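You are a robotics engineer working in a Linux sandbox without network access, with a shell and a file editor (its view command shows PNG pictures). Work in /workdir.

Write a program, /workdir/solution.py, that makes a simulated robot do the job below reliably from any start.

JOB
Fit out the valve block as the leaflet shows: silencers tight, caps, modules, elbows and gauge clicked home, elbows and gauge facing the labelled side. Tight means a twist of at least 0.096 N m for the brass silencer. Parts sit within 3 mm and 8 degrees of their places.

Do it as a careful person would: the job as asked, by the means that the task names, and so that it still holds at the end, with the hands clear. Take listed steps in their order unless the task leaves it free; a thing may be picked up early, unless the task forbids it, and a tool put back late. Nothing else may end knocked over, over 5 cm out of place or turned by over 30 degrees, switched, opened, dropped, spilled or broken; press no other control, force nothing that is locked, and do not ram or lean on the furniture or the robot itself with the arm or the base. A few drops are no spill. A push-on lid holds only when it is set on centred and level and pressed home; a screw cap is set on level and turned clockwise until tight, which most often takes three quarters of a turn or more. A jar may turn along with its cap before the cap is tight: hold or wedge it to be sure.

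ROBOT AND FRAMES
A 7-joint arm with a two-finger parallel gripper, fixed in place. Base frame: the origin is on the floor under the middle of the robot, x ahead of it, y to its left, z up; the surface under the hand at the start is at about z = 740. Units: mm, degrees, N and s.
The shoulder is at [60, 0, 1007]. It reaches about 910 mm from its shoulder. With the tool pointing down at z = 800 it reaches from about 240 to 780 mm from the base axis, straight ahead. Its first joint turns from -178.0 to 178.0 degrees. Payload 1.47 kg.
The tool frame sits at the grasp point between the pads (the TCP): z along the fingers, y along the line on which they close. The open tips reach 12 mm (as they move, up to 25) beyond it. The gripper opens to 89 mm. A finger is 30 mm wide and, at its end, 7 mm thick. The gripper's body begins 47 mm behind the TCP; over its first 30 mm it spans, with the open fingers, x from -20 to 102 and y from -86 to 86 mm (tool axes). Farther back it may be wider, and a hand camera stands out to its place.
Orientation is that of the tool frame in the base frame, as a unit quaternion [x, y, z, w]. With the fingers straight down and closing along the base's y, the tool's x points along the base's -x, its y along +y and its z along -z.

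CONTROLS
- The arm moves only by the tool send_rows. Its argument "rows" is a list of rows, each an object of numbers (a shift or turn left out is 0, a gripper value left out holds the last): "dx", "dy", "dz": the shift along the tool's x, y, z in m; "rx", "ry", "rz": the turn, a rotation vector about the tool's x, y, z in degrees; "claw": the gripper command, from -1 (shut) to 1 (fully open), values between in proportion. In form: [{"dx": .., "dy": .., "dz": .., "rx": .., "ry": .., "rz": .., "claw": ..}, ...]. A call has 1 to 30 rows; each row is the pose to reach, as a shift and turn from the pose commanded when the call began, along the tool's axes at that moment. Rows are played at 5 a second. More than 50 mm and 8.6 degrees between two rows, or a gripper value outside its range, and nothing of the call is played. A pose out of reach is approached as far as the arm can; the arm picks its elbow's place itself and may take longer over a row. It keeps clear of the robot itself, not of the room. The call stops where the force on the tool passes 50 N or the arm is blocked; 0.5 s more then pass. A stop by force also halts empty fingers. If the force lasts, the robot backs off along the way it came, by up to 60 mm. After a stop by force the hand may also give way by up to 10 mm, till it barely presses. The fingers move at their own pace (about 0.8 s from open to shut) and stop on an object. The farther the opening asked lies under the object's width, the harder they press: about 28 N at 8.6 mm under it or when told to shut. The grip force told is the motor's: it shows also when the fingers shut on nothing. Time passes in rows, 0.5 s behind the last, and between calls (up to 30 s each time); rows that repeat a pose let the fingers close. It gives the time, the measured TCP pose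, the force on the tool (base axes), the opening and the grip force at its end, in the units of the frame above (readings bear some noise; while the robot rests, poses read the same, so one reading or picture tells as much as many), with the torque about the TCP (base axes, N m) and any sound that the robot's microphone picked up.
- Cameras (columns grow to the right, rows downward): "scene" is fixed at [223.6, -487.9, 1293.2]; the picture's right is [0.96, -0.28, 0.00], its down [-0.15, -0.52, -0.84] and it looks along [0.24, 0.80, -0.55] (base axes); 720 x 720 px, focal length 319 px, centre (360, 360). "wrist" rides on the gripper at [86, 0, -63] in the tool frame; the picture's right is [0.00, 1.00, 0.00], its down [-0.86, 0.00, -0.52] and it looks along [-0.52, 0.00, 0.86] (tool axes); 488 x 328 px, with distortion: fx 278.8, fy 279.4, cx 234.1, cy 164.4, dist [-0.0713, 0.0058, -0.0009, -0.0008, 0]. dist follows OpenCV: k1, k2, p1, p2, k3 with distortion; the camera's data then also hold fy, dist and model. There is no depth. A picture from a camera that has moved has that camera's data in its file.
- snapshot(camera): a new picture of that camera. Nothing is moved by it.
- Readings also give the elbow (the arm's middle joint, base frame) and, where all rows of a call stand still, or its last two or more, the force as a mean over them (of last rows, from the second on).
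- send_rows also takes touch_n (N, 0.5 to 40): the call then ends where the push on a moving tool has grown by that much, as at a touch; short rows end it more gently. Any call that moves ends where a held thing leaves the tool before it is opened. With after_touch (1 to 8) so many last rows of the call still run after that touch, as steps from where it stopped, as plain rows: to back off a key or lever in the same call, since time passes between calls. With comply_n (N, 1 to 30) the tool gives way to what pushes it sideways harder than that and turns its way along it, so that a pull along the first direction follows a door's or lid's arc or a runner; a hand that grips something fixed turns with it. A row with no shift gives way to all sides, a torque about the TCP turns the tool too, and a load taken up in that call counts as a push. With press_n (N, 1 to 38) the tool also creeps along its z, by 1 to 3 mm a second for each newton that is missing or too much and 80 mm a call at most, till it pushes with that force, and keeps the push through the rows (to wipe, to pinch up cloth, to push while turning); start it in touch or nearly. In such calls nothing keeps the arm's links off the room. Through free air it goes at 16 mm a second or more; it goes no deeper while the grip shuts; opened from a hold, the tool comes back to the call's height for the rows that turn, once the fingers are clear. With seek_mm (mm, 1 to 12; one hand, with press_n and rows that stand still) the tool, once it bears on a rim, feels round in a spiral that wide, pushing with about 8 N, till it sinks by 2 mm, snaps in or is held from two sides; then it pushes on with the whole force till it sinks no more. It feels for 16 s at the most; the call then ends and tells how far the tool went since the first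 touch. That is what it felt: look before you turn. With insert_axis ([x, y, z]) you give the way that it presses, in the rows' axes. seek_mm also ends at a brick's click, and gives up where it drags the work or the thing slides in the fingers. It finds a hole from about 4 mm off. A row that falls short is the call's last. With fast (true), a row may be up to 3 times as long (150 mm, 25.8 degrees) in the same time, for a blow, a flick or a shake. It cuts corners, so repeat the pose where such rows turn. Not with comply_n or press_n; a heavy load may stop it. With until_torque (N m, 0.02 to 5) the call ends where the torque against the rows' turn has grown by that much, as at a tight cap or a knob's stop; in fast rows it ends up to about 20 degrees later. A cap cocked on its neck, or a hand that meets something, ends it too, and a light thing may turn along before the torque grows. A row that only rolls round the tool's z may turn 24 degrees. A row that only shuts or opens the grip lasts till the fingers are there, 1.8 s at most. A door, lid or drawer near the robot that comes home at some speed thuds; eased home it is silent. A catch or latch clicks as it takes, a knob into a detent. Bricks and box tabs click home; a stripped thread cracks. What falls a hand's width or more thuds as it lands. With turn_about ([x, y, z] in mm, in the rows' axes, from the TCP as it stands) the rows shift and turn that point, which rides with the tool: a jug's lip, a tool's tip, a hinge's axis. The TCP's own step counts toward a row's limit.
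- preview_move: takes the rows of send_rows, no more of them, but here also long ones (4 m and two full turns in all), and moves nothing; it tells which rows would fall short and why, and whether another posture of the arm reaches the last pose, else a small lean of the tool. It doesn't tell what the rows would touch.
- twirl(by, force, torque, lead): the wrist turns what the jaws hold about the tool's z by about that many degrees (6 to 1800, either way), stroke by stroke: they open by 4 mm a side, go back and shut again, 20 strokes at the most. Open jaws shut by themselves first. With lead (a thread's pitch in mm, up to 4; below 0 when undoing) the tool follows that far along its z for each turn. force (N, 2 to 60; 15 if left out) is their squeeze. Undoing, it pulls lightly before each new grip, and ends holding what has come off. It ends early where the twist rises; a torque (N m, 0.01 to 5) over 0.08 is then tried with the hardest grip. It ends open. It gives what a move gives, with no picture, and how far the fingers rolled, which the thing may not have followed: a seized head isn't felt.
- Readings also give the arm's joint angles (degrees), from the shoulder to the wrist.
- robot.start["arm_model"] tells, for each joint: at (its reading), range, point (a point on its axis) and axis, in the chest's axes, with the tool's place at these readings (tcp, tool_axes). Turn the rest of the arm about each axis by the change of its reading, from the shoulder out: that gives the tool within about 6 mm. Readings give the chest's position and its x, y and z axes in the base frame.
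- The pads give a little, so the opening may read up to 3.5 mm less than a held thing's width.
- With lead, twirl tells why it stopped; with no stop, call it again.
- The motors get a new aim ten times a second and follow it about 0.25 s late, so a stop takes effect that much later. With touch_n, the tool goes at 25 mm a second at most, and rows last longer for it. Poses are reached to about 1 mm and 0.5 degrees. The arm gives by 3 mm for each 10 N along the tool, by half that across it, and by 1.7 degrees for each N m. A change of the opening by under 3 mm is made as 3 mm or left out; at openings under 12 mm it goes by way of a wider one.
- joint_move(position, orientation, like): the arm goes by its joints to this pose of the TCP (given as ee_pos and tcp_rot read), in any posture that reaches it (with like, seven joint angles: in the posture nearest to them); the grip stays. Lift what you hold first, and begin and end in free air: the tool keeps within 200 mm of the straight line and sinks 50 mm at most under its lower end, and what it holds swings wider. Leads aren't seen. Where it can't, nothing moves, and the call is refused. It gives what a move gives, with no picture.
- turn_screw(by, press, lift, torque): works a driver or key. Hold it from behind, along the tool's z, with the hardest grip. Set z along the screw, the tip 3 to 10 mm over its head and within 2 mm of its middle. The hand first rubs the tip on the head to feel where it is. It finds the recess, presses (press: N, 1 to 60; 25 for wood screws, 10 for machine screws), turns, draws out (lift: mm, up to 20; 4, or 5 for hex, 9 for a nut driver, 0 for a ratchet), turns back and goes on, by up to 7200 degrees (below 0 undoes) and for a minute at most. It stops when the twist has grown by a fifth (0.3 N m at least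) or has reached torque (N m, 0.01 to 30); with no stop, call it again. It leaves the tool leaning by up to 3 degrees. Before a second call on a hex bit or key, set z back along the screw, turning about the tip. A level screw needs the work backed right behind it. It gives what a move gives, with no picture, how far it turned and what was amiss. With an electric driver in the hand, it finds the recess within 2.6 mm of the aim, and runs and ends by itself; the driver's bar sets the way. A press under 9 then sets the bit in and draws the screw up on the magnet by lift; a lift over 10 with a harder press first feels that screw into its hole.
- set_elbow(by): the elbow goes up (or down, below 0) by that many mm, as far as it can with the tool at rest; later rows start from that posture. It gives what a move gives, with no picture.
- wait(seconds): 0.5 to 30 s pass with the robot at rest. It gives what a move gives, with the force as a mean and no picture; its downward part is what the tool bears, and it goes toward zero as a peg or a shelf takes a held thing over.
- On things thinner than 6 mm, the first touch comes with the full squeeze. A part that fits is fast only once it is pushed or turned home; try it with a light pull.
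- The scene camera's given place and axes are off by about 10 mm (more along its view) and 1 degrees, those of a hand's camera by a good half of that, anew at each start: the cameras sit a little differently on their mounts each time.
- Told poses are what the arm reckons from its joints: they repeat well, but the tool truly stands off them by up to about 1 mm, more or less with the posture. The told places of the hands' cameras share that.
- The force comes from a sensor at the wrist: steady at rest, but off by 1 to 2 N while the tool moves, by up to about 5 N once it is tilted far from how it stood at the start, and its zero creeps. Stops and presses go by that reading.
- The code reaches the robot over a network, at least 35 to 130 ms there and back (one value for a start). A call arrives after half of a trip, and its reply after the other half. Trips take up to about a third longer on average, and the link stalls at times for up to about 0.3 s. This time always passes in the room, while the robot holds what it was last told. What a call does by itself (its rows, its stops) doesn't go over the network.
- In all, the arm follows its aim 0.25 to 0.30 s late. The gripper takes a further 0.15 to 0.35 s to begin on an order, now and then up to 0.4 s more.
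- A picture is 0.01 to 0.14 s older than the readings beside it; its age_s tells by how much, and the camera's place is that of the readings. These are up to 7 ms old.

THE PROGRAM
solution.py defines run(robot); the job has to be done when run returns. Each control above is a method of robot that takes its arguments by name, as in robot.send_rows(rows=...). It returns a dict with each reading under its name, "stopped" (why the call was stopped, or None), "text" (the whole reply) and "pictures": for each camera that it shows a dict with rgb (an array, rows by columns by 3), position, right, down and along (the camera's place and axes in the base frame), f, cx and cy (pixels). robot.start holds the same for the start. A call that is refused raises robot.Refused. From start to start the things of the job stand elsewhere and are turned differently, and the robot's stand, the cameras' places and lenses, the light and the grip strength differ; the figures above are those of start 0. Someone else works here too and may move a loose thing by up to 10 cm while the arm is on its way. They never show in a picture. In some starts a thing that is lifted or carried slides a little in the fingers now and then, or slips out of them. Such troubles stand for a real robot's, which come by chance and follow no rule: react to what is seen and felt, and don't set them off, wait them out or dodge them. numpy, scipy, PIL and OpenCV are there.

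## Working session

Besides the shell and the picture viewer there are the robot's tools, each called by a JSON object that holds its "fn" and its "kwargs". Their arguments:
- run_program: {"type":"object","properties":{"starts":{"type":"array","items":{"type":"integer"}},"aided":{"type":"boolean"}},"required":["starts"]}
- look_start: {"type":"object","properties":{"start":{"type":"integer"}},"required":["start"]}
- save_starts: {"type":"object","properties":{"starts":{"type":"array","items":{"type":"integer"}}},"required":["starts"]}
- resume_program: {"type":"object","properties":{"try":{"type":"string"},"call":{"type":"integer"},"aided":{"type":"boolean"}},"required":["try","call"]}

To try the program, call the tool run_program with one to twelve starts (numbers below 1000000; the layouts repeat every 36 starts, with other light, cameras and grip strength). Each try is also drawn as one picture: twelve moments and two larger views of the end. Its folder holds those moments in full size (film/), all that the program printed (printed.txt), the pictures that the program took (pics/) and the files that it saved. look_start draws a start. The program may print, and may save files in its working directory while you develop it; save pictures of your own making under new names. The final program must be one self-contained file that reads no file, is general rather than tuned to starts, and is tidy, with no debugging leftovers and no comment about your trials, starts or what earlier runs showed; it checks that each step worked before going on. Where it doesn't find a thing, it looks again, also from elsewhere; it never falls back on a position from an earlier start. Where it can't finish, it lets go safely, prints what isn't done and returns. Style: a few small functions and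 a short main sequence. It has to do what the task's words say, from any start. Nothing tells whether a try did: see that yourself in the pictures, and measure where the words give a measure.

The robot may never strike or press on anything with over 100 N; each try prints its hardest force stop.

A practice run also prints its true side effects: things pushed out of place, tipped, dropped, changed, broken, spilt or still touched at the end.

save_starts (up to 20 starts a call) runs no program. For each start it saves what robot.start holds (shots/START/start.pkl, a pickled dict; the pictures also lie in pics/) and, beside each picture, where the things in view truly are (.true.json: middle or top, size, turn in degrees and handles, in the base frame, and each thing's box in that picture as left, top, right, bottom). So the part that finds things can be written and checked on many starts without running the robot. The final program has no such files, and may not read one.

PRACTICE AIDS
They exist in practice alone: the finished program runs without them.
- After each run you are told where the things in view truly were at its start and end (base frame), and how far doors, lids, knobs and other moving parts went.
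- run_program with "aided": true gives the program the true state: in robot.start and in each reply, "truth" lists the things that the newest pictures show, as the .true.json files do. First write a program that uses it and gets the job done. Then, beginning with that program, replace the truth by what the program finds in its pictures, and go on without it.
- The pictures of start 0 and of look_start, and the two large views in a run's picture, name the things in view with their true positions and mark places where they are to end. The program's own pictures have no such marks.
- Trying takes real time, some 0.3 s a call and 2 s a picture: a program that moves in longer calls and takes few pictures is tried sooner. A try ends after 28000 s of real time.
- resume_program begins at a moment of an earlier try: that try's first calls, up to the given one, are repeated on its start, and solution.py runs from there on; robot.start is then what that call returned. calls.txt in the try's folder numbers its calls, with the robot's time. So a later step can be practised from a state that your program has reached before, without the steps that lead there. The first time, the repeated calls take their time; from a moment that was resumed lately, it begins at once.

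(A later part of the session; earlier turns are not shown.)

{"fn": "run_program", "kwargs": {"starts": [20,21,22,23,24,25,26,27,28,29], "aided": false}}

```text
start 20: the program ran to its end; ended at 2659 s after 1455 calls; force stops 0; side effects: none; picture: runs/021_start20/film.png
truly, at the start (base frame, mm): valve coil middle [564.0, 463.0, 757.0], turned 0.0 degrees; valve coil middle [336.0, 32.0, 757.0], turned 60.0 degrees; valve coil middle [357.0, 273.0, 757.0], turned 21.0 degrees; valve coil middle [420.0, 333.0, 757.0], turned 168.0 degrees; brass silencer middle [602.0, -22.0, 749.0], turned -136.0 degrees; brass silencer middle [688.0, -273.0, 749.0], turned 121.0 degrees; coil cap middle [420.0, 413.0, 747.0], turned 31.0 degrees; coil cap middle [293.0, 272.0, 747.0], turned 101.0 degrees; coil cap middle [553.0, 243.0, 747.0], turned 68.0 degrees; coil cap middle [313.0, 415.0, 747.0], turned -150.0 degrees; indicator module middle [624.0, 150.0, 750.0], turned 99.0 degrees; indicator module middle [385.0, 112.0, 750.0], turned -117.0 degrees; indicator module middle [554.0, 339.0, 750.0], turned 4.0 degrees; indicator module middle [370.0, -43.0, 750.0], turned 163.0 degrees; air elbow middle [560.0, -204.0, 747.0], turned 53.0 degrees; air elbow middle [681.0, -391.0, 747.0], turned -6.0 degrees
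truly, at the end (base frame, mm): valve coil middle [509.0, -78.0, 793.0], turned -90.0 degrees; valve coil middle [509.0, 78.0, 793.0], turned -90.0 degrees; valve coil middle [509.0, 26.0, 793.0], turned -90.0 degrees; valve coil middle [509.0, -26.0, 793.0], turned -90.0 degrees; brass silencer middle [460.0, -138.0, 787.0], turned -180.0 degrees; brass silencer middle [460.0, 138.0, 787.0], turned -180.0 degrees; coil cap middle [524.0, -26.0, 817.0], turned 49.0 degrees; coil cap middle [524.0, 26.0, 817.0], turned 106.0 degrees; coil cap middle [524.0, 78.0, 817.0], turned 86.0 degrees; coil cap middle [524.0, -78.0, 817.0], turned -162.0 degrees; indicator module middle [492.0, 26.0, 799.0], turned 90.0 degrees; indicator module middle [492.0, 78.0, 799.0], turned -180.0 degrees; indicator module middle [492.0, -26.0, 799.0], turned 90.0 degrees; indicator module middle [370.0, -43.0, 750.0], turned 163.0 degrees; air elbow middle [560.0, -204.0, 747.0], turned 53.0 degrees; air elbow middle [681.0, -391.0, 747.0], turned -6.0 degrees
Trying again: the place is out of reach.
Trying again: the place is out of reach.
Trying again: the place is out of reach.
Trying again: the place is out of reach.
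Trying again: the place is out of reach.
Trying again: the place is out of reach.
Trying again: the place is out of reach.
Trying again: the place is out of reach.
Trying again: the place is out of reach.
Trying again: the place is out of reach.
Trying again: the place is out of reach.
Trying again: the place is out of reach.
Trying again: the place is out of reach.
Trying again: the place is out of reach.
Trying again: the place is out of reach.
Trying again: the place is out of reach.
Trying again: the place is out of reach.
Trying again: the place is out of reach.
Trying again: the place is out of reach.
Trying again: the place is out of reach.
Trying again: the place is out of reach.
Stopping: the module could not be fitted.
Not fitted: module, elbow, elbow, elbow, elbow, gauge

start 21: the program ran to its end; ended at 3014 s after 1786 calls; force stops 0; side effects: none; picture: runs/021_start21/film.png
truly, at the start (base frame, mm): valve coil middle [322.0, 664.0, 757.0], turned 37.0 degrees; valve coil middle [271.0, 556.0, 757.0], turned -11.0 degrees; valve coil middle [164.0, 651.0, 757.0], turned 124.0 degrees; valve coil middle [506.0, 451.0, 757.0], turned -179.0 degrees; brass silencer middle [365.0, 244.0, 749.0], turned 177.0 degrees; brass silencer middle [582.0, 298.0, 749.0], turned 47.0 degrees; coil cap middle [185.0, 373.0, 747.0], turned 142.0 degrees; coil cap middle [99.0, 604.0, 747.0], turned -50.0 degrees; coil cap middle [17.0, 457.0, 747.0], turned 66.0 degrees; coil cap middle [208.0, 457.0, 747.0], turned 69.0 degrees; indicator module middle [78.0, 559.0, 750.0], turned 94.0 degrees; indicator module middle [426.0, 547.0, 750.0], turned -153.0 degrees; indicator module middle [313.0, 291.0, 750.0], turned 88.0 degrees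; indicator module middle [231.0, 312.0, 750.0], turned 77.0 degrees; air elbow middle [426.0, 443.0, 747.0], turned 43.0 degrees; air elbow middle [698.0, 184.0, 747.0], turned -157.0 degrees
truly, at the end (base frame, mm): valve coil middle [449.0, 341.0, 793.0], turned -45.0 degrees; valve coil middle [412.0, 378.0, 793.0], turned -45.0 degrees; valve coil middle [485.0, 305.0, 793.0], turned -45.0 degrees; valve coil middle [376.0, 415.0, 793.0], turned -45.0 degrees; brass silencer middle [494.0, 228.0, 787.0], turned -134.0 degrees; brass silencer middle [298.0, 423.0, 787.0], turned 165.0 degrees; coil cap middle [386.0, 426.0, 817.0], turned 176.0 degrees; coil cap middle [460.0, 352.0, 817.0], turned -9.0 degrees; coil cap middle [496.0, 315.0, 817.0], turned 118.0 degrees; coil cap middle [423.0, 389.0, 817.0], turned -90.0 degrees; indicator module middle [473.0, 293.0, 799.0], turned 45.0 degrees; indicator module middle [437.0, 330.0, 799.0], turned -135.0 degrees; indicator module middle [364.0, 403.0, 799.0], turned 135.0 degrees; indicator module middle [400.0, 366.0, 799.0], turned 135.0 degrees; air elbow middle [405.0, 297.0, 782.0], turned -45.0 degrees; air elbow middle [368.0, 334.0, 782.0], turned -44.0 degrees
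Trying again: the arm was stopped on its way: the held thing left the tool; the commanded pose is now the measured one.
Trying again: there is no way to take the elbow.
Trying again: there is no way to take the elbow.
Trying again: there is no way to take the elbow.
Trying again: there is no way to take the elbow.
Trying again: there is no way to take the elbow.
Trying again: there is no way to take the elbow.
All parts are fitted.

start 22: the program ran to its end; ended at 2874 s after 1745 calls; force stops 0; side effects: none; picture: runs/021_start22/film.png
truly, at the start (base frame, mm): valve coil middle [311.0, 476.0, 757.0], turned -90.0 degrees; valve coil middle [234.0, 418.0, 757.0], turned -171.0 degrees; valve coil middle [551.0, 521.0, 757.0], turned -67.0 degrees; valve coil middle [299.0, 701.0, 757.0], turned -110.0 degrees; brass silencer middle [510.0, 258.0, 749.0], turned -160.0 degrees; brass silencer middle [739.0, 197.0, 754.0], turned 75.0 degrees; coil cap middle [270.0, 558.0, 747.0], turned -113.0 degrees; coil cap middle [467.0, 554.0, 747.0], turned 92.0 degrees; coil cap middle [326.0, 406.0, 747.0], turned -31.0 degrees; coil cap middle [609.0, 447.0, 747.0], turned 75.0 degrees; indicator module middle [461.0, 239.0, 750.0], turned 122.0 degrees; indicator module middle [206.0, 502.0, 750.0], turned -40.0 degrees; indicator module middle [371.0, 299.0, 750.0], turned -59.0 degrees; indicator module middle [358.0, 627.0, 750.0], turned -179.0 degrees; air elbow middle [617.0, 124.0, 747.0], turned 121.0 degrees; air elbow middle [708.0, 150.0, 748.0], turned -77.0 degrees
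truly, at the end (base frame, mm): valve coil middle [590.0, 343.0, 793.0], turned -44.0 degrees; valve coil middle [626.0, 306.0, 793.0], turned -45.0 degrees; valve coil middle [553.0, 380.0, 793.0], turned -45.0 degrees; valve coil middle [663.0, 269.0, 793.0], turned -45.0 degrees; brass silencer middle [475.0, 387.0, 787.0], turned -154.0 degrees; coil cap middle [673.0, 280.0, 817.0], turned -88.0 degrees; coil cap middle [600.0, 353.0, 817.0], turned 139.0 degrees; coil cap middle [636.0, 317.0, 817.0], turned 30.0 degrees; coil cap middle [563.0, 390.0, 817.0], turned 151.0 degrees; indicator module middle [541.0, 368.0, 799.0], turned 45.0 degrees; indicator module middle [651.0, 257.0, 799.0], turned 45.0 degrees; indicator module middle [578.0, 331.0, 799.0], turned 45.0 degrees; indicator module middle [614.0, 294.0, 799.0], turned 135.0 degrees; air elbow middle [508.0, 335.0, 782.0], turned -44.0 degrees; air elbow middle [582.0, 262.0, 782.0], turned -44.0 degrees; air elbow middle [618.0, 225.0, 782.0], turned -44.0 degrees
Trying again: the arm was stopped on its way: the held thing left the tool; the commanded pose is now the measured one.
All parts are fitted.

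start 23: the program ran to its end; ended at 2311 s after 1477 calls; force stops 0; side effects: none; picture: runs/021_start23/film.png
truly, at the start (base frame, mm): valve coil middle [309.0, 687.0, 757.0], turned 149.0 degrees; valve coil middle [118.0, 627.0, 757.0], turned 72.0 degrees; valve coil middle [190.0, 704.0, 757.0], turned -132.0 degrees; valve coil middle [114.0, 513.0, 757.0], turned 14.0 degrees; brass silencer middle [551.0, -16.0, 749.0], turned 21.0 degrees; brass silencer middle [463.0, 411.0, 749.0], turned -171.0 degrees; coil cap middle [356.0, 582.0, 747.0], turned 124.0 degrees; coil cap middle [5.0, 576.0, 747.0], turned 57.0 degrees; coil cap middle [216.0, 403.0, 747.0], turned 32.0 degrees; coil cap middle [204.0, 267.0, 747.0], turned -108.0 degrees; indicator module middle [101.0, 423.0, 750.0], turned -37.0 degrees; indicator module middle [320.0, 250.0, 750.0], turned -32.0 degrees; indicator module middle [166.0, 548.0, 750.0], turned -127.0 degrees; indicator module middle [358.0, 188.0, 750.0], turned -142.0 degrees; air elbow middle [685.0, 279.0, 747.0], turned 33.0 degrees; air elbow middle [506.0, 444.0, 747.0], turned 63.0 degrees
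truly, at the end (base frame, mm): valve coil middle [412.0, 378.0, 793.0], turned -45.0 degrees; valve coil middle [449.0, 342.0, 793.0], turned -45.0 degrees; valve coil middle [486.0, 305.0, 793.0], turned -45.0 degrees; valve coil middle [375.0, 415.0, 793.0], turned -45.0 degrees; brass silencer middle [298.0, 423.0, 787.0], turned -135.0 degrees; brass silencer middle [494.0, 228.0, 787.0], turned -75.0 degrees; coil cap middle [460.0, 352.0, 817.0], turned 173.0 degrees; coil cap middle [496.0, 315.0, 817.0], turned 92.0 degrees; coil cap middle [423.0, 389.0, 817.0], turned 61.0 degrees; coil cap middle [386.0, 426.0, 817.0], turned -63.0 degrees; indicator module middle [437.0, 330.0, 799.0], turned 45.0 degrees; indicator module middle [400.0, 366.0, 799.0], turned 135.0 degrees; indicator module middle [474.0, 293.0, 799.0], turned 45.0 degrees; indicator module middle [363.0, 403.0, 799.0], turned 135.0 degrees; air elbow middle [405.0, 297.0, 782.0], turned -44.0 degrees; air elbow middle [441.0, 260.0, 782.0], turned -45.0 degrees
All parts are fitted.

start 24: the program ran to its end; ended at 2554 s after 1576 calls; force stops 0; side effects: none; picture: runs/021_start24/film.png
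truly, at the start (base frame, mm): valve coil middle [398.0, 580.0, 757.0], turned 133.0 degrees; valve coil middle [294.0, 666.0, 757.0], turned -46.0 degrees; valve coil middle [92.0, 606.0, 757.0], turned 97.0 degrees; valve coil middle [384.0, 219.0, 757.0], turned 79.0 degrees; brass silencer middle [883.0, -75.0, 749.0], turned -98.0 degrees; brass silencer middle [755.0, 267.0, 749.0], turned -146.0 degrees; coil cap middle [114.0, 549.0, 747.0], turned 56.0 degrees; coil cap middle [164.0, 460.0, 747.0], turned -74.0 degrees; coil cap middle [218.0, 399.0, 747.0], turned 30.0 degrees; coil cap middle [588.0, 444.0, 747.0], turned -22.0 degrees; indicator module middle [371.0, 304.0, 750.0], turned -156.0 degrees; indicator module middle [273.0, 372.0, 750.0], turned -162.0 degrees; indicator module middle [101.0, 441.0, 750.0], turned -151.0 degrees; indicator module middle [241.0, 477.0, 750.0], turned 133.0 degrees; air elbow middle [860.0, -14.0, 747.0], turned -125.0 degrees; air elbow middle [545.0, 69.0, 747.0], turned -68.0 degrees
truly, at the end (base frame, mm): valve coil middle [518.0, 343.0, 793.0], turned -45.0 degrees; valve coil middle [555.0, 306.0, 793.0], turned -45.0 degrees; valve coil middle [592.0, 269.0, 793.0], turned -45.0 degrees; valve coil middle [481.0, 380.0, 793.0], turned -45.0 degrees; brass silencer middle [405.0, 387.0, 787.0], turned -140.0 degrees; brass silencer middle [600.0, 192.0, 787.0], turned -150.0 degrees; coil cap middle [603.0, 280.0, 817.0], turned 102.0 degrees; coil cap middle [566.0, 317.0, 817.0], turned -57.0 degrees; coil cap middle [529.0, 353.0, 817.0], turned 60.0 degrees; coil cap middle [492.0, 390.0, 817.0], turned -75.0 degrees; indicator module middle [469.0, 368.0, 799.0], turned 135.0 degrees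; indicator module middle [506.0, 331.0, 799.0], turned 135.0 degrees; indicator module middle [580.0, 257.0, 799.0], turned -45.0 degrees; indicator module middle [543.0, 294.0, 799.0], turned 45.0 degrees; air elbow middle [548.0, 225.0, 782.0], turned -45.0 degrees; air elbow middle [437.0, 335.0, 782.0], turned -45.0 degrees
All parts are fitted.

start 25: the program ran to its end; ended at 2713 s after 1662 calls; force stops 0; side effects: none; picture: runs/021_start25/film.png
truly, at the start (base frame, mm): valve coil middle [443.0, 517.0, 757.0], turned -50.0 degrees; valve coil middle [696.0, 293.0, 757.0], turned -62.0 degrees; valve coil middle [454.0, 188.0, 757.0], turned 179.0 degrees; valve coil middle [653.0, 176.0, 757.0], turned 13.0 degrees; brass silencer middle [406.0, 81.0, 749.0], turned -132.0 degrees; brass silencer middle [619.0, -175.0, 749.0], turned 0.0 degrees; coil cap middle [533.0, 344.0, 747.0], turned 120.0 degrees; coil cap middle [674.0, 455.0, 747.0], turned -89.0 degrees; coil cap middle [367.0, 425.0, 747.0], turned -126.0 degrees; coil cap middle [399.0, 193.0, 747.0], turned 113.0 degrees; indicator module middle [426.0, 312.0, 750.0], turned 156.0 degrees; indicator module middle [704.0, 516.0, 750.0], turned -9.0 degrees; indicator module middle [448.0, 392.0, 750.0], turned -45.0 degrees; indicator module middle [343.0, 86.0, 750.0], turned -14.0 degrees; air elbow middle [435.0, -54.0, 747.0], turned 14.0 degrees; air elbow middle [715.0, -120.0, 747.0], turned 10.0 degrees
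truly, at the end (base frame, mm): valve coil middle [559.0, 74.0, 793.0], turned -90.0 degrees; valve coil middle [559.0, 22.0, 793.0], turned -90.0 degrees; valve coil middle [559.0, 178.0, 793.0], turned -90.0 degrees; valve coil middle [559.0, 126.0, 793.0], turned -89.0 degrees; brass silencer middle [510.0, -38.0, 787.0], turned 180.0 degrees; brass silencer middle [510.0, 238.0, 787.0], turned 180.0 degrees; coil cap middle [574.0, 126.0, 817.0], turned 126.0 degrees; coil cap middle [574.0, 74.0, 817.0], turned 26.0 degrees; coil cap middle [574.0, 22.0, 817.0], turned -126.0 degrees; indicator module middle [542.0, 126.0, 799.0], turned 90.0 degrees; indicator module middle [542.0, 22.0, 799.0], turned 90.0 degrees; indicator module middle [542.0, 74.0, 799.0], turned 90.0 degrees; indicator module middle [542.0, 178.0, 799.0], turned 0.0 degrees; air elbow middle [496.0, 178.0, 782.0], turned -89.0 degrees; air elbow middle [496.0, 22.0, 782.0], turned -90.0 degrees; air elbow middle [496.0, 126.0, 782.0], turned -90.0 degrees
Trying again: the arm was stopped on its way: the held thing left the tool; the commanded pose is now the measured one.
All parts are fitted.

start 26: the program ran to its end; ended at 3536 s after 1965 calls; force stops 0; side effects: none; picture: runs/021_start26/film.png
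truly, at the start (base frame, mm): valve coil middle [506.0, 229.0, 757.0], turned -17.0 degrees; valve coil middle [591.0, -48.0, 757.0], turned 146.0 degrees; valve coil middle [320.0, 325.0, 757.0], turned 20.0 degrees; valve coil middle [433.0, 169.0, 757.0], turned 65.0 degrees; brass silencer middle [373.0, -275.0, 752.0], turned 74.0 degrees; brass silencer middle [248.0, -283.0, 749.0], turned -88.0 degrees; coil cap middle [245.0, 118.0, 747.0], turned -8.0 degrees; coil cap middle [568.0, 217.0, 747.0], turned 145.0 degrees; coil cap middle [569.0, 340.0, 747.0], turned -74.0 degrees; coil cap middle [335.0, 248.0, 747.0], turned -9.0 degrees; indicator module middle [297.0, 92.0, 750.0], turned -42.0 degrees; indicator module middle [278.0, -35.0, 750.0], turned -13.0 degrees; indicator module middle [387.0, 305.0, 750.0], turned -155.0 degrees; indicator module middle [362.0, 188.0, 750.0], turned -15.0 degrees; air elbow middle [335.0, -44.0, 747.0], turned -95.0 degrees; air elbow middle [323.0, -321.0, 747.0], turned -156.0 degrees
truly, at the end (base frame, mm): valve coil middle [459.0, -126.0, 793.0], turned -90.0 degrees; valve coil middle [459.0, -22.0, 793.0], turned -90.0 degrees; valve coil middle [459.0, -178.0, 793.0], turned -89.0 degrees; valve coil middle [459.0, -74.0, 793.0], turned -90.0 degrees; brass silencer middle [410.0, 38.0, 787.0], turned -179.0 degrees; brass silencer middle [410.0, -238.0, 787.0], turned -180.0 degrees; coil cap middle [474.0, -22.0, 817.0], turned -8.0 degrees; coil cap middle [474.0, -74.0, 817.0], turned 145.0 degrees; coil cap middle [474.0, -178.0, 817.0], turned -78.0 degrees; coil cap middle [474.0, -126.0, 817.0], turned -9.0 degrees; indicator module middle [442.0, -74.0, 799.0], turned 0.0 degrees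; indicator module middle [442.0, -23.0, 799.0], turned 0.0 degrees; indicator module middle [442.0, -178.0, 799.0], turned 0.0 degrees; indicator module middle [442.0, -126.0, 799.0], turned 0.0 degrees; air elbow middle [330.0, -54.0, 747.0], turned -98.0 degrees; air elbow middle [396.0, -74.0, 782.0], turned -90.0 degrees
Trying again: there is no free way.
Trying again: there is no free way.
Trying again: there is no free way.
Trying again: there is no free way.
Trying again: there is no free way.
Trying again: there is no free way.
Trying again: there is no free way.
Trying again: there is no free way.
Trying again: there is no free way.
Trying again: there is no free way.
Trying again: there is no free way.
Trying again: there is no free way.
Trying again: there is no free way.
Trying again: there is no free way.
Trying again: there is no free way.
Trying again: there is no free way.
Trying again: there is no free way.
Trying again: there is no free way.
Trying again: there is no free way.
Trying again: there is no free way.
Stopping: the elbow could not be fitted.
Not fitted: elbow, gauge

start 27: the program ran to its end; ended at 2777 s after 1695 calls; force stops 0; side effects: none; picture: runs/021_start27/film.png
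truly, at the start (base frame, mm): valve coil middle [444.0, 557.0, 757.0], turned 11.0 degrees; valve coil middle [304.0, 686.0, 757.0], turned -117.0 degrees; valve coil middle [68.0, 604.0, 757.0], turned 10.0 degrees; valve coil middle [174.0, 532.0, 757.0], turned 57.0 degrees; brass silencer middle [352.0, 181.0, 749.0], turned 64.0 degrees; brass silencer middle [687.0, 301.0, 749.0], turned -127.0 degrees; coil cap middle [167.0, 450.0, 747.0], turned -76.0 degrees; coil cap middle [243.0, 629.0, 747.0], turned -162.0 degrees; coil cap middle [123.0, 656.0, 747.0], turned 108.0 degrees; coil cap middle [277.0, 257.0, 747.0], turned 2.0 degrees; indicator module middle [378.0, 233.0, 750.0], turned 67.0 degrees; indicator module middle [288.0, 598.0, 750.0], turned 17.0 degrees; indicator module middle [399.0, 288.0, 750.0], turned -53.0 degrees; indicator module middle [498.0, 171.0, 750.0], turned 14.0 degrees; air elbow middle [632.0, -57.0, 747.0], turned 105.0 degrees; air elbow middle [818.0, 33.0, 747.0], turned 59.0 degrees
truly, at the end (base frame, mm): valve coil middle [446.0, 416.0, 793.0], turned -45.0 degrees; valve coil middle [520.0, 342.0, 793.0], turned -46.0 degrees; valve coil middle [556.0, 305.0, 793.0], turned -45.0 degrees; valve coil middle [483.0, 378.0, 793.0], turned -45.0 degrees; brass silencer middle [369.0, 423.0, 787.0], turned 45.0 degrees; brass silencer middle [564.0, 228.0, 787.0], turned -135.0 degrees; coil cap middle [494.0, 389.0, 817.0], turned -33.0 degrees; coil cap middle [530.0, 352.0, 817.0], turned -113.0 degrees; coil cap middle [567.0, 315.0, 817.0], turned 156.0 degrees; coil cap middle [457.0, 426.0, 817.0], turned 52.0 degrees; indicator module middle [508.0, 330.0, 799.0], turned 135.0 degrees; indicator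 module middle [544.0, 293.0, 799.0], turned 135.0 degrees; indicator module middle [471.0, 367.0, 799.0], turned 135.0 degrees; indicator module middle [434.0, 404.0, 799.0], turned 135.0 degrees; air elbow middle [475.0, 297.0, 782.0], turned -44.0 degrees; air elbow middle [512.0, 260.0, 782.0], turned -45.0 degrees
Trying again: the silencer does not go in.
All parts are fitted.

start 28: the program ran to its end; ended at 2813 s after 1672 calls; force stops 0; side effects: none; picture: runs/021_start28/film.png
truly, at the start (base frame, mm): valve coil middle [608.0, 29.0, 757.0], turned 46.0 degrees; valve coil middle [468.0, 176.0, 757.0], turned -17.0 degrees; valve coil middle [376.0, 209.0, 757.0], turned -178.0 degrees; valve coil middle [386.0, 40.0, 757.0], turned -171.0 degrees; brass silencer middle [296.0, -523.0, 749.0], turned -106.0 degrees; brass silencer middle [619.0, -325.0, 749.0], turned -133.0 degrees; coil cap middle [347.0, -122.0, 747.0], turned 120.0 degrees; coil cap middle [519.0, 304.0, 747.0], turned -82.0 degrees; coil cap middle [601.0, -44.0, 747.0], turned 148.0 degrees; coil cap middle [394.0, 138.0, 747.0], turned 74.0 degrees; indicator module middle [410.0, -177.0, 750.0], turned -58.0 degrees; indicator module middle [321.0, 37.0, 750.0], turned 63.0 degrees; indicator module middle [485.0, 90.0, 750.0], turned 136.0 degrees; indicator module middle [275.0, 234.0, 750.0], turned 14.0 degrees; air elbow middle [274.0, -391.0, 747.0], turned -165.0 degrees; air elbow middle [292.0, -133.0, 747.0], turned -49.0 degrees
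truly, at the end (base frame, mm): valve coil middle [509.0, -124.0, 793.0], turned -89.0 degrees; valve coil middle [509.0, -176.0, 793.0], turned -90.0 degrees; valve coil middle [509.0, -228.0, 793.0], turned -90.0 degrees; valve coil middle [509.0, -72.0, 793.0], turned -90.0 degrees; brass silencer middle [460.0, -12.0, 787.0], turned -180.0 degrees; brass silencer middle [460.0, -288.0, 787.0], turned 119.0 degrees; coil cap middle [524.0, -72.0, 817.0], turned 119.0 degrees; coil cap middle [524.0, -228.0, 817.0], turned -73.0 degrees; coil cap middle [524.0, -124.0, 817.0], turned -3.0 degrees; coil cap middle [524.0, -176.0, 817.0], turned 73.0 degrees; indicator module middle [492.0, -72.0, 799.0], turned -180.0 degrees; indicator module middle [492.0, -176.0, 799.0], turned 90.0 degrees; indicator module middle [492.0, -125.0, 799.0], turned -1.0 degrees; indicator module middle [492.0, -228.0, 799.0], turned 0.0 degrees; air elbow middle [446.0, -124.0, 782.0], turned -89.0 degrees; air elbow middle [446.0, -176.0, 782.0], turned -90.0 degrees
Trying again: the arm was stopped: stopped in row 2: the held thing left the tool; the commanded pose is now the measured one.
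Trying again: the gauge does not go in.
Trying again: the gauge has moved.
All parts are fitted.

start 29: the program ran to its end; ended at 2593 s after 1606 calls; force stops 0; side effects: none; picture: runs/021_start29/film.png
truly, at the start (base frame, mm): valve coil middle [261.0, 626.0, 757.0], turned -114.0 degrees; valve coil middle [253.0, 357.0, 757.0], turned 161.0 degrees; valve coil middle [164.0, 498.0, 757.0], turned -112.0 degrees; valve coil middle [54.0, 455.0, 757.0], turned 28.0 degrees; brass silencer middle [451.0, 34.0, 749.0], turned 89.0 degrees; brass silencer middle [594.0, -35.0, 749.0], turned 128.0 degrees; coil cap middle [81.0, 729.0, 747.0], turned 2.0 degrees; coil cap middle [178.0, 289.0, 747.0], turned 56.0 degrees; coil cap middle [390.0, 224.0, 747.0], turned -171.0 degrees; coil cap middle [161.0, 744.0, 747.0], turned -133.0 degrees; indicator module middle [270.0, 285.0, 750.0], turned -93.0 degrees; indicator module middle [-5.0, 512.0, 750.0], turned -159.0 degrees; indicator module middle [334.0, 131.0, 750.0], turned 17.0 degrees; indicator module middle [209.0, 685.0, 750.0], turned -97.0 degrees; air elbow middle [702.0, -69.0, 747.0], turned 21.0 degrees; air elbow middle [346.0, 189.0, 747.0], turned -151.0 degrees
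truly, at the end (base frame, mm): valve coil middle [449.0, 341.0, 793.0], turned -45.0 degrees; valve coil middle [376.0, 415.0, 793.0], turned -45.0 degrees; valve coil middle [413.0, 378.0, 793.0], turned -45.0 degrees; valve coil middle [486.0, 304.0, 793.0], turned -45.0 degrees; brass silencer middle [494.0, 228.0, 787.0], turned -135.0 degrees; brass silencer middle [298.0, 423.0, 787.0], turned -144.0 degrees; coil cap middle [496.0, 315.0, 817.0], turned 68.0 degrees; coil cap middle [423.0, 389.0, 817.0], turned 92.0 degrees; coil cap middle [386.0, 426.0, 817.0], turned -116.0 degrees; coil cap middle [460.0, 352.0, 817.0], turned -98.0 degrees; indicator module middle [364.0, 403.0, 799.0], turned 45.0 degrees; indicator module middle [474.0, 292.0, 799.0], turned 45.0 degrees; indicator module middle [401.0, 366.0, 799.0], turned 45.0 degrees; indicator module middle [437.0, 329.0, 799.0], turned 45.0 degrees; air elbow middle [442.0, 260.0, 782.0], turned -44.0 degrees; air elbow middle [331.0, 370.0, 782.0], turned -43.0 degrees
All parts are fitted.
```

View /workdir/runs/021_start20/film.png

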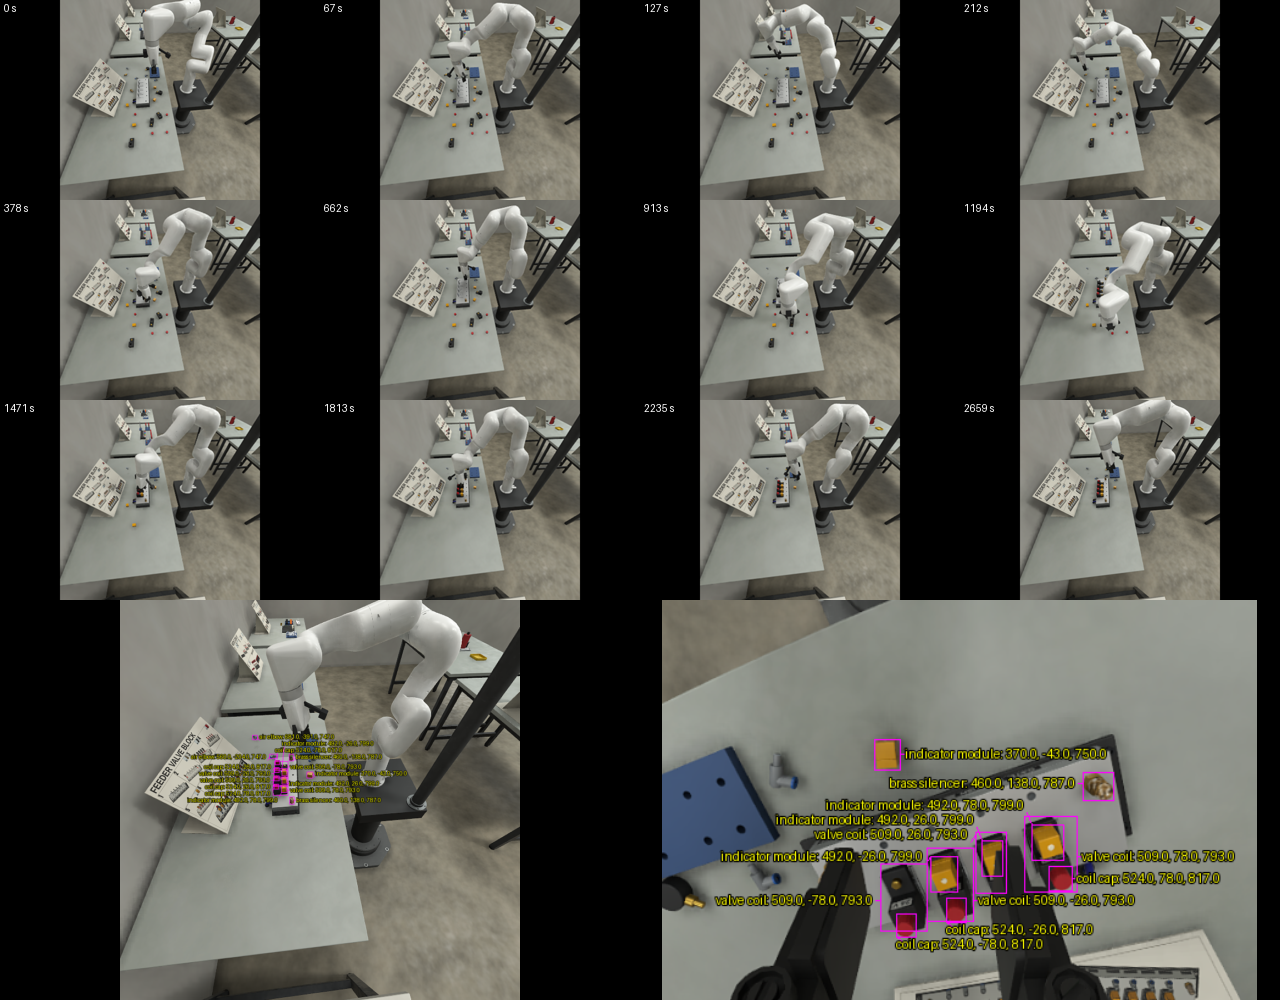

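View /workdir/runs/021_start26/film.png

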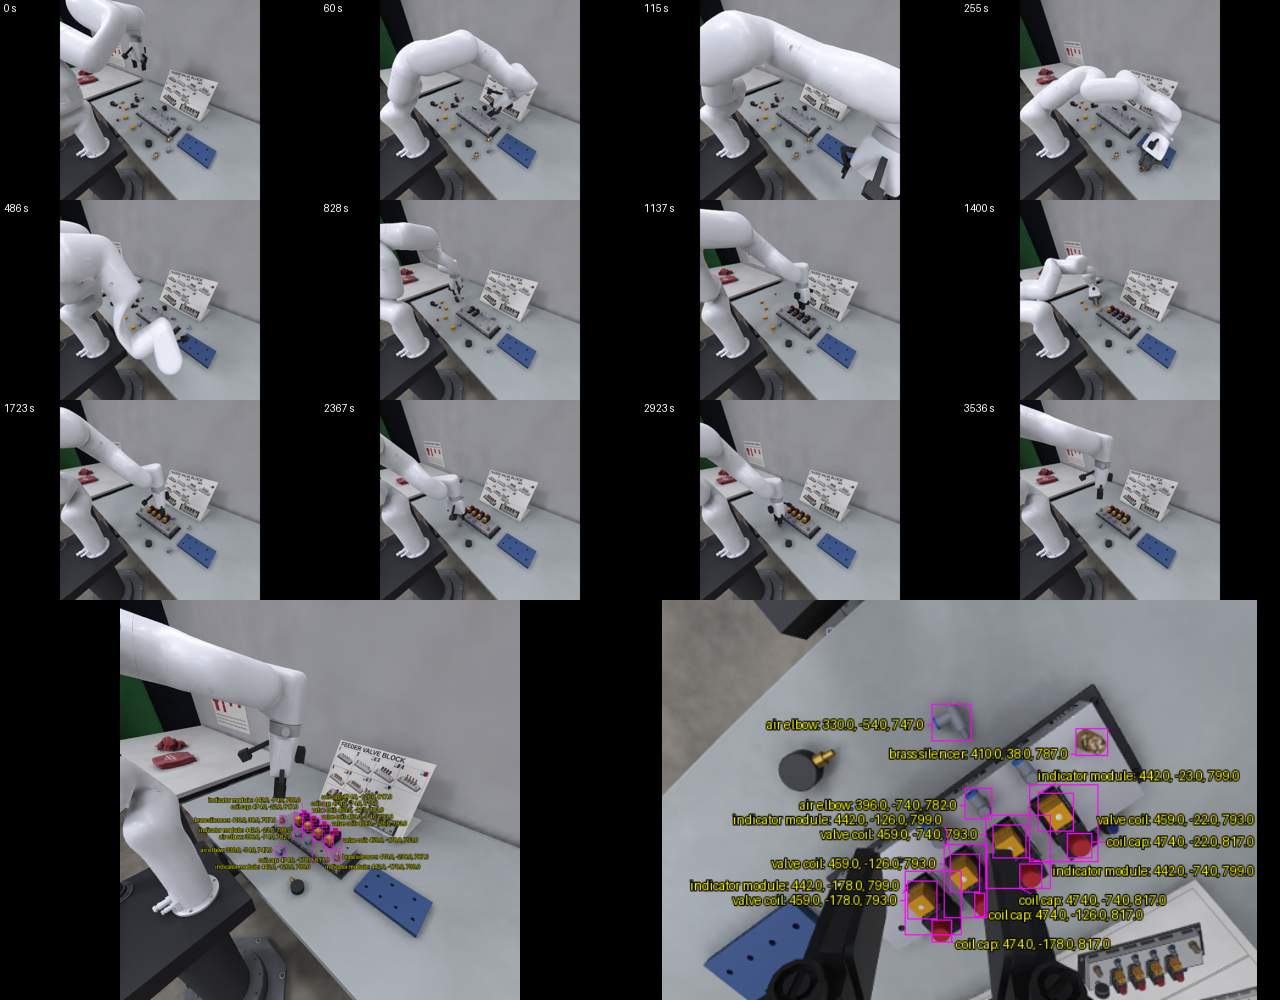

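```bash
cd /workdir && cat src/d_arm.py && tail -40 runs/021_start20/calls.txt && tail -30 runs/021_start26/calls.txt
```

```text
# ---------------------------------------------------------------- the arm

WIDE_OPEN = 89
GIVE = 0.3                          # mm for each N along the tool


class Setback(Exception):
    """A step did not go as planned; it may be tried again."""


class Missing(Setback):
    """A thing is nowhere to be found."""


class Arm:
    """The robot's controls in terms of poses, and its kinematics."""

    def __init__(self, robot):
        self.robot = robot
        model, chest = robot.start["arm_model"], np.array(robot.start["chest position"])
        self.zero, self.limits = np.array(model["at"]), np.array(model["range"], float).T + [[8], [-8]]
        self.limits[0, 3] = 38              # a straighter elbow adds no reach
        self.axes, self.pivots = unit(np.array(model["axis"], float)), np.array(model["point"]) + chest
        self.home = pose(model["tcp"] + chest, Rotation.from_matrix(np.transpose(model["tool_axes"])).as_matrix())
        self.shoulder, self.wrist = self.pivots[1], apply(inv(self.home), self.pivots[5])
        self.span = np.linalg.norm(self.forward(self.limits[0])[1][5] - self.shoulder)
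        self.latched = False                # whether the part that is being fitted was last heard or felt to be home
        self._note(robot.start)
        self.aim = self.tool                # the commanded pose, from which rows count

    def _note(self, reply):
        self.tool = pose(reply["ee_pos"], Rotation.from_quat(reply["tcp_rot"]).as_matrix())
        self.joints, self.opening = np.array(reply["joint angles"]), reply["grip_width"]
        self.force, self.reply = np.array(reply.get("mean force", reply["force"])), reply
        for sound in re.findall(r"\b(snap|pop)\b", reply.get("text", "")):
            self.latched = sound == "snap"
        return reply

    def call(self, control, **arguments):
        try:
            return self._note(getattr(self.robot, control)(**arguments))
        except self.robot.Refused as refusal:
            raise Setback(f"{control} was refused: {refusal}")

    def forward(self, joints):
        """The tool's pose at these joint angles, with a point and the direction of each joint's axis."""
        R, shift, pivots, axes = np.eye(3), np.zeros(3), [], []
        for axis, pivot, angle in zip(self.axes, self.pivots, np.radians(joints - self.zero)):
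            pivots.append(R @ pivot + shift)
            axes.append(R @ axis)
            R = R @ cv2.Rodrigues(axis * angle)[0]
            shift = pivots[-1] - R @ pivot
        return pose(shift, R) @ self.home, np.array(pivots), np.array(axes)

    def posture(self, target, near=None):
        """Joint angles for the tool's pose, elbow up and clear of their limits, or None."""
        if near is None:
            bearing = heading(target[:3, 3] - self.shoulder)
            roll = (bearing - heading(target[:3, 1]) + 90) % 360 - 180
            near = np.array([bearing, 15, 0, 105, 0, 60, np.clip(roll, -160, 160)])
        joints, ease = near, np.array([1, 1, 0.15, 1, 1, 1, 1])
        for _ in range(30):
            tool, pivots, axes = self.forward(joints)
            error = np.r_[(target - tool)[:3, 3] / 300, cv2.Rodrigues(target[:3, :3] @ tool[:3, :3].T)[0].ravel()]
            if np.abs(error).max() < 1e-3:
                return joints
            slopes = np.r_[np.cross(axes, tool[:3, 3] - pivots).T / 300, axes.T] * ease
            step = ease * (slopes.T @ np.linalg.solve(slopes @ slopes.T + 1e-3 * np.eye(6), error))
            step *= min(1, 0.5 / np.abs(step).max())
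            joints = np.clip(joints + np.degrees(step), *self.limits)
        return None

    def spans(self, places, along):
        """Whether the arm is long enough for each of these places of the TCP, with the tool's z in this direction."""
        way = self.shoulder - places - self.wrist[2] * along
        return np.hypot(way @ along, np.linalg.norm(np.cross(way, along), axis=1) - np.hypot(*self.wrist[:2])) < self.span - 1

    def link_points(self, joints):
        """Points round the forearm and the wrist."""
        pivots = self.forward(joints)[1]
        line = np.vstack([np.linspace(pivots[3], pivots[5], 8), np.linspace(pivots[5], pivots[6], 3)])
        return (line[:, None] + 55 * np.vstack([np.eye(3), -np.eye(3)])).reshape(-1, 3)

    def swing(self, goal):
        """Goes straight in joint angles, in stretches that are short enough to keep to that line."""
        start = self.joints
        count = int((np.abs(goal - start) / (40, 30, 40, 40, 50, 40, 120)).max()) + 1
        for joints in np.linspace(start, goal, count + 1)[1:]:
            tool = self.forward(joints)[0]
            stopped = self.call("joint_move", position=tool[:3, 3].tolist(), like=joints.tolist(),
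                                orientation=Rotation.from_matrix(tool[:3, :3]).as_quat().tolist())["stopped"]
            self.aim = self.tool if stopped else tool
            if stopped:
                raise Setback(f"the arm was stopped on its way: {stopped}")

    def glide(self, target, pace=15, **options):
        """Goes straight to the tool's pose, by pace mm in a row; tells whether a touch that was asked for ended it."""
        start, way = self.aim, inv(self.aim) @ target
        length = np.linalg.norm(way[:3, 3])
        count = int(max(length / pace, np.linalg.norm(rotvec(way)) / 6)) + 1
        step = np.r_[way[:3, 3], rotvec(way)] / count
        for done in range(0, count, 30):
            rows = np.outer(range(1, min(30, count - done) + 1), step)
            names = ("dx", "dy", "dz", "rx", "ry", "rz")
            stopped = self.call("send_rows", rows=[dict(zip(names, (row / (1e3, 1e3, 1e3, 1, 1, 1)).tolist())) for row in rows],
                                **options)["stopped"]
            self.aim = self.aim @ nudged(np.eye(4), rows[-1])
            if stopped and "as much as was asked" in stopped:
                share = apply(inv(start), self.tool[:3, 3]) @ way[:3, 3] / length ** 2
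                self.aim = start @ nudged(np.eye(4), share * count * step)
                return True
            if stopped or "out of reach" in self.reply["text"]:
                self.aim = self.tool
                raise Setback(f"the arm was stopped: {stopped or 'out of reach'}")
        return False

    def shift(self, by, pace=15, **options):
        return self.glide(pose(by) @ self.aim, pace, **options)

    def push(self, depth, force):
        """Pushes straight down, yielding to side loads, until it has sunk by the depth, bears the force or is past a click."""
        free, floor, latched, past = self.force, self.tool[2, 3] - depth, self.latched, 0
        for _ in range(int(depth + force / 2) + 3):
            load = self.force - free
            self.shift(np.r_[GIVE / 2 * load[:2], -1.3])
            past += self.latched > latched
            if past > 2 or self.tool[2, 3] < floor or (self.force - free)[2] > force:
                break
        self.glide(pose(self.tool[:3, 3], self.aim[:3, :3]))

    def lower(self, height, force):
        """Goes straight down to this height of the TCP; tells whether it got there with less than the force."""
        while self.shift((height - self.aim[2, 3]) * Z, 1.5, touch_n=4):
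            touched = self.tool[2, 3]
            if touched < height + 1.5:
                break
            self.push(2, force)
            if self.tool[2, 3] > touched - 1.5:
                return False
        return True

    def confined(self):
        """Whether what the hand holds is kept from moving along the line on which the fingers close."""
        middle, free, across = self.aim, self.force, unit(self.aim[:3, 1] * (1, 1, 0))
        resistance = 0
        for side in (across, -across):
            self.glide(pose(2.2 * side) @ middle, 1.5)
            resistance += (free - self.force) @ side
        self.glide(middle, 1.5)
        return resistance > 3

    def grip(self, opening):
        self.call("send_rows", rows=[{"claw": float(np.clip(2 * opening / WIDE_OPEN - 1, -1, 1))}])
1416 2581.4 s send_rows
1417 2582.7 s send_rows
1418 2585.4 s joint_move
1419 2588.1 s joint_move
1420 2590.7 s joint_move
1421 2591.8 s wait
1422 2591.9 s snapshot
1423 2595.0 s joint_move
1424 2597.7 s joint_move
1425 2600.5 s joint_move
1426 2601.6 s wait
1427 2601.7 s snapshot
1428 2606.0 s joint_move
1429 2608.6 s joint_move
1430 2611.2 s joint_move
1431 2612.3 s wait
1432 2612.4 s snapshot
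1433 2615.1 s joint_move
1434 2617.6 s joint_move
1435 2620.1 s joint_move
1436 2621.2 s wait
1437 2621.2 s snapshot
1438 2626.4 s send_rows
1439 2627.7 s send_rows
1440 2628.9 s send_rows
1441 2631.7 s joint_move
1442 2634.3 s joint_move
1443 2637.1 s joint_move
1444 2638.2 s wait
1445 2638.3 s snapshot
1446 2641.4 s joint_move
1447 2644.2 s joint_move
1448 2646.9 s joint_move
1449 2648.0 s wait
1450 2648.1 s snapshot
1451 2652.3 s joint_move
1452 2655.2 s joint_move
1453 2658.0 s joint_move
1454 2659.1 s wait
1455 2659.2 s snapshot
1936 3479.2 s joint_move
1937 3480.3 s wait
1938 3480.3 s snapshot
1939 3492.0 s send_rows
1940 3494.2 s joint_move
1941 3496.3 s joint_move
1942 3497.1 s send_rows
1943 3497.1 s snapshot
1944 3498.0 s send_rows
1945 3500.6 s send_rows
1946 3502.0 s send_rows
1947 3503.1 s send_rows
1948 3504.0 s joint_move
1949 3508.0 s send_rows
1950 3509.6 s send_rows
1951 3510.8 s send_rows
1952 3513.2 s joint_move
1953 3515.4 s joint_move
1954 3516.6 s wait
1955 3516.6 s snapshot
1956 3519.7 s joint_move
1957 3522.4 s joint_move
1958 3525.2 s joint_move
1959 3526.2 s wait
1960 3526.3 s snapshot
1961 3529.4 s joint_move
1962 3532.2 s joint_move
1963 3535.0 s joint_move
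1964 3536.0 s wait
1965 3536.1 s snapshot
```

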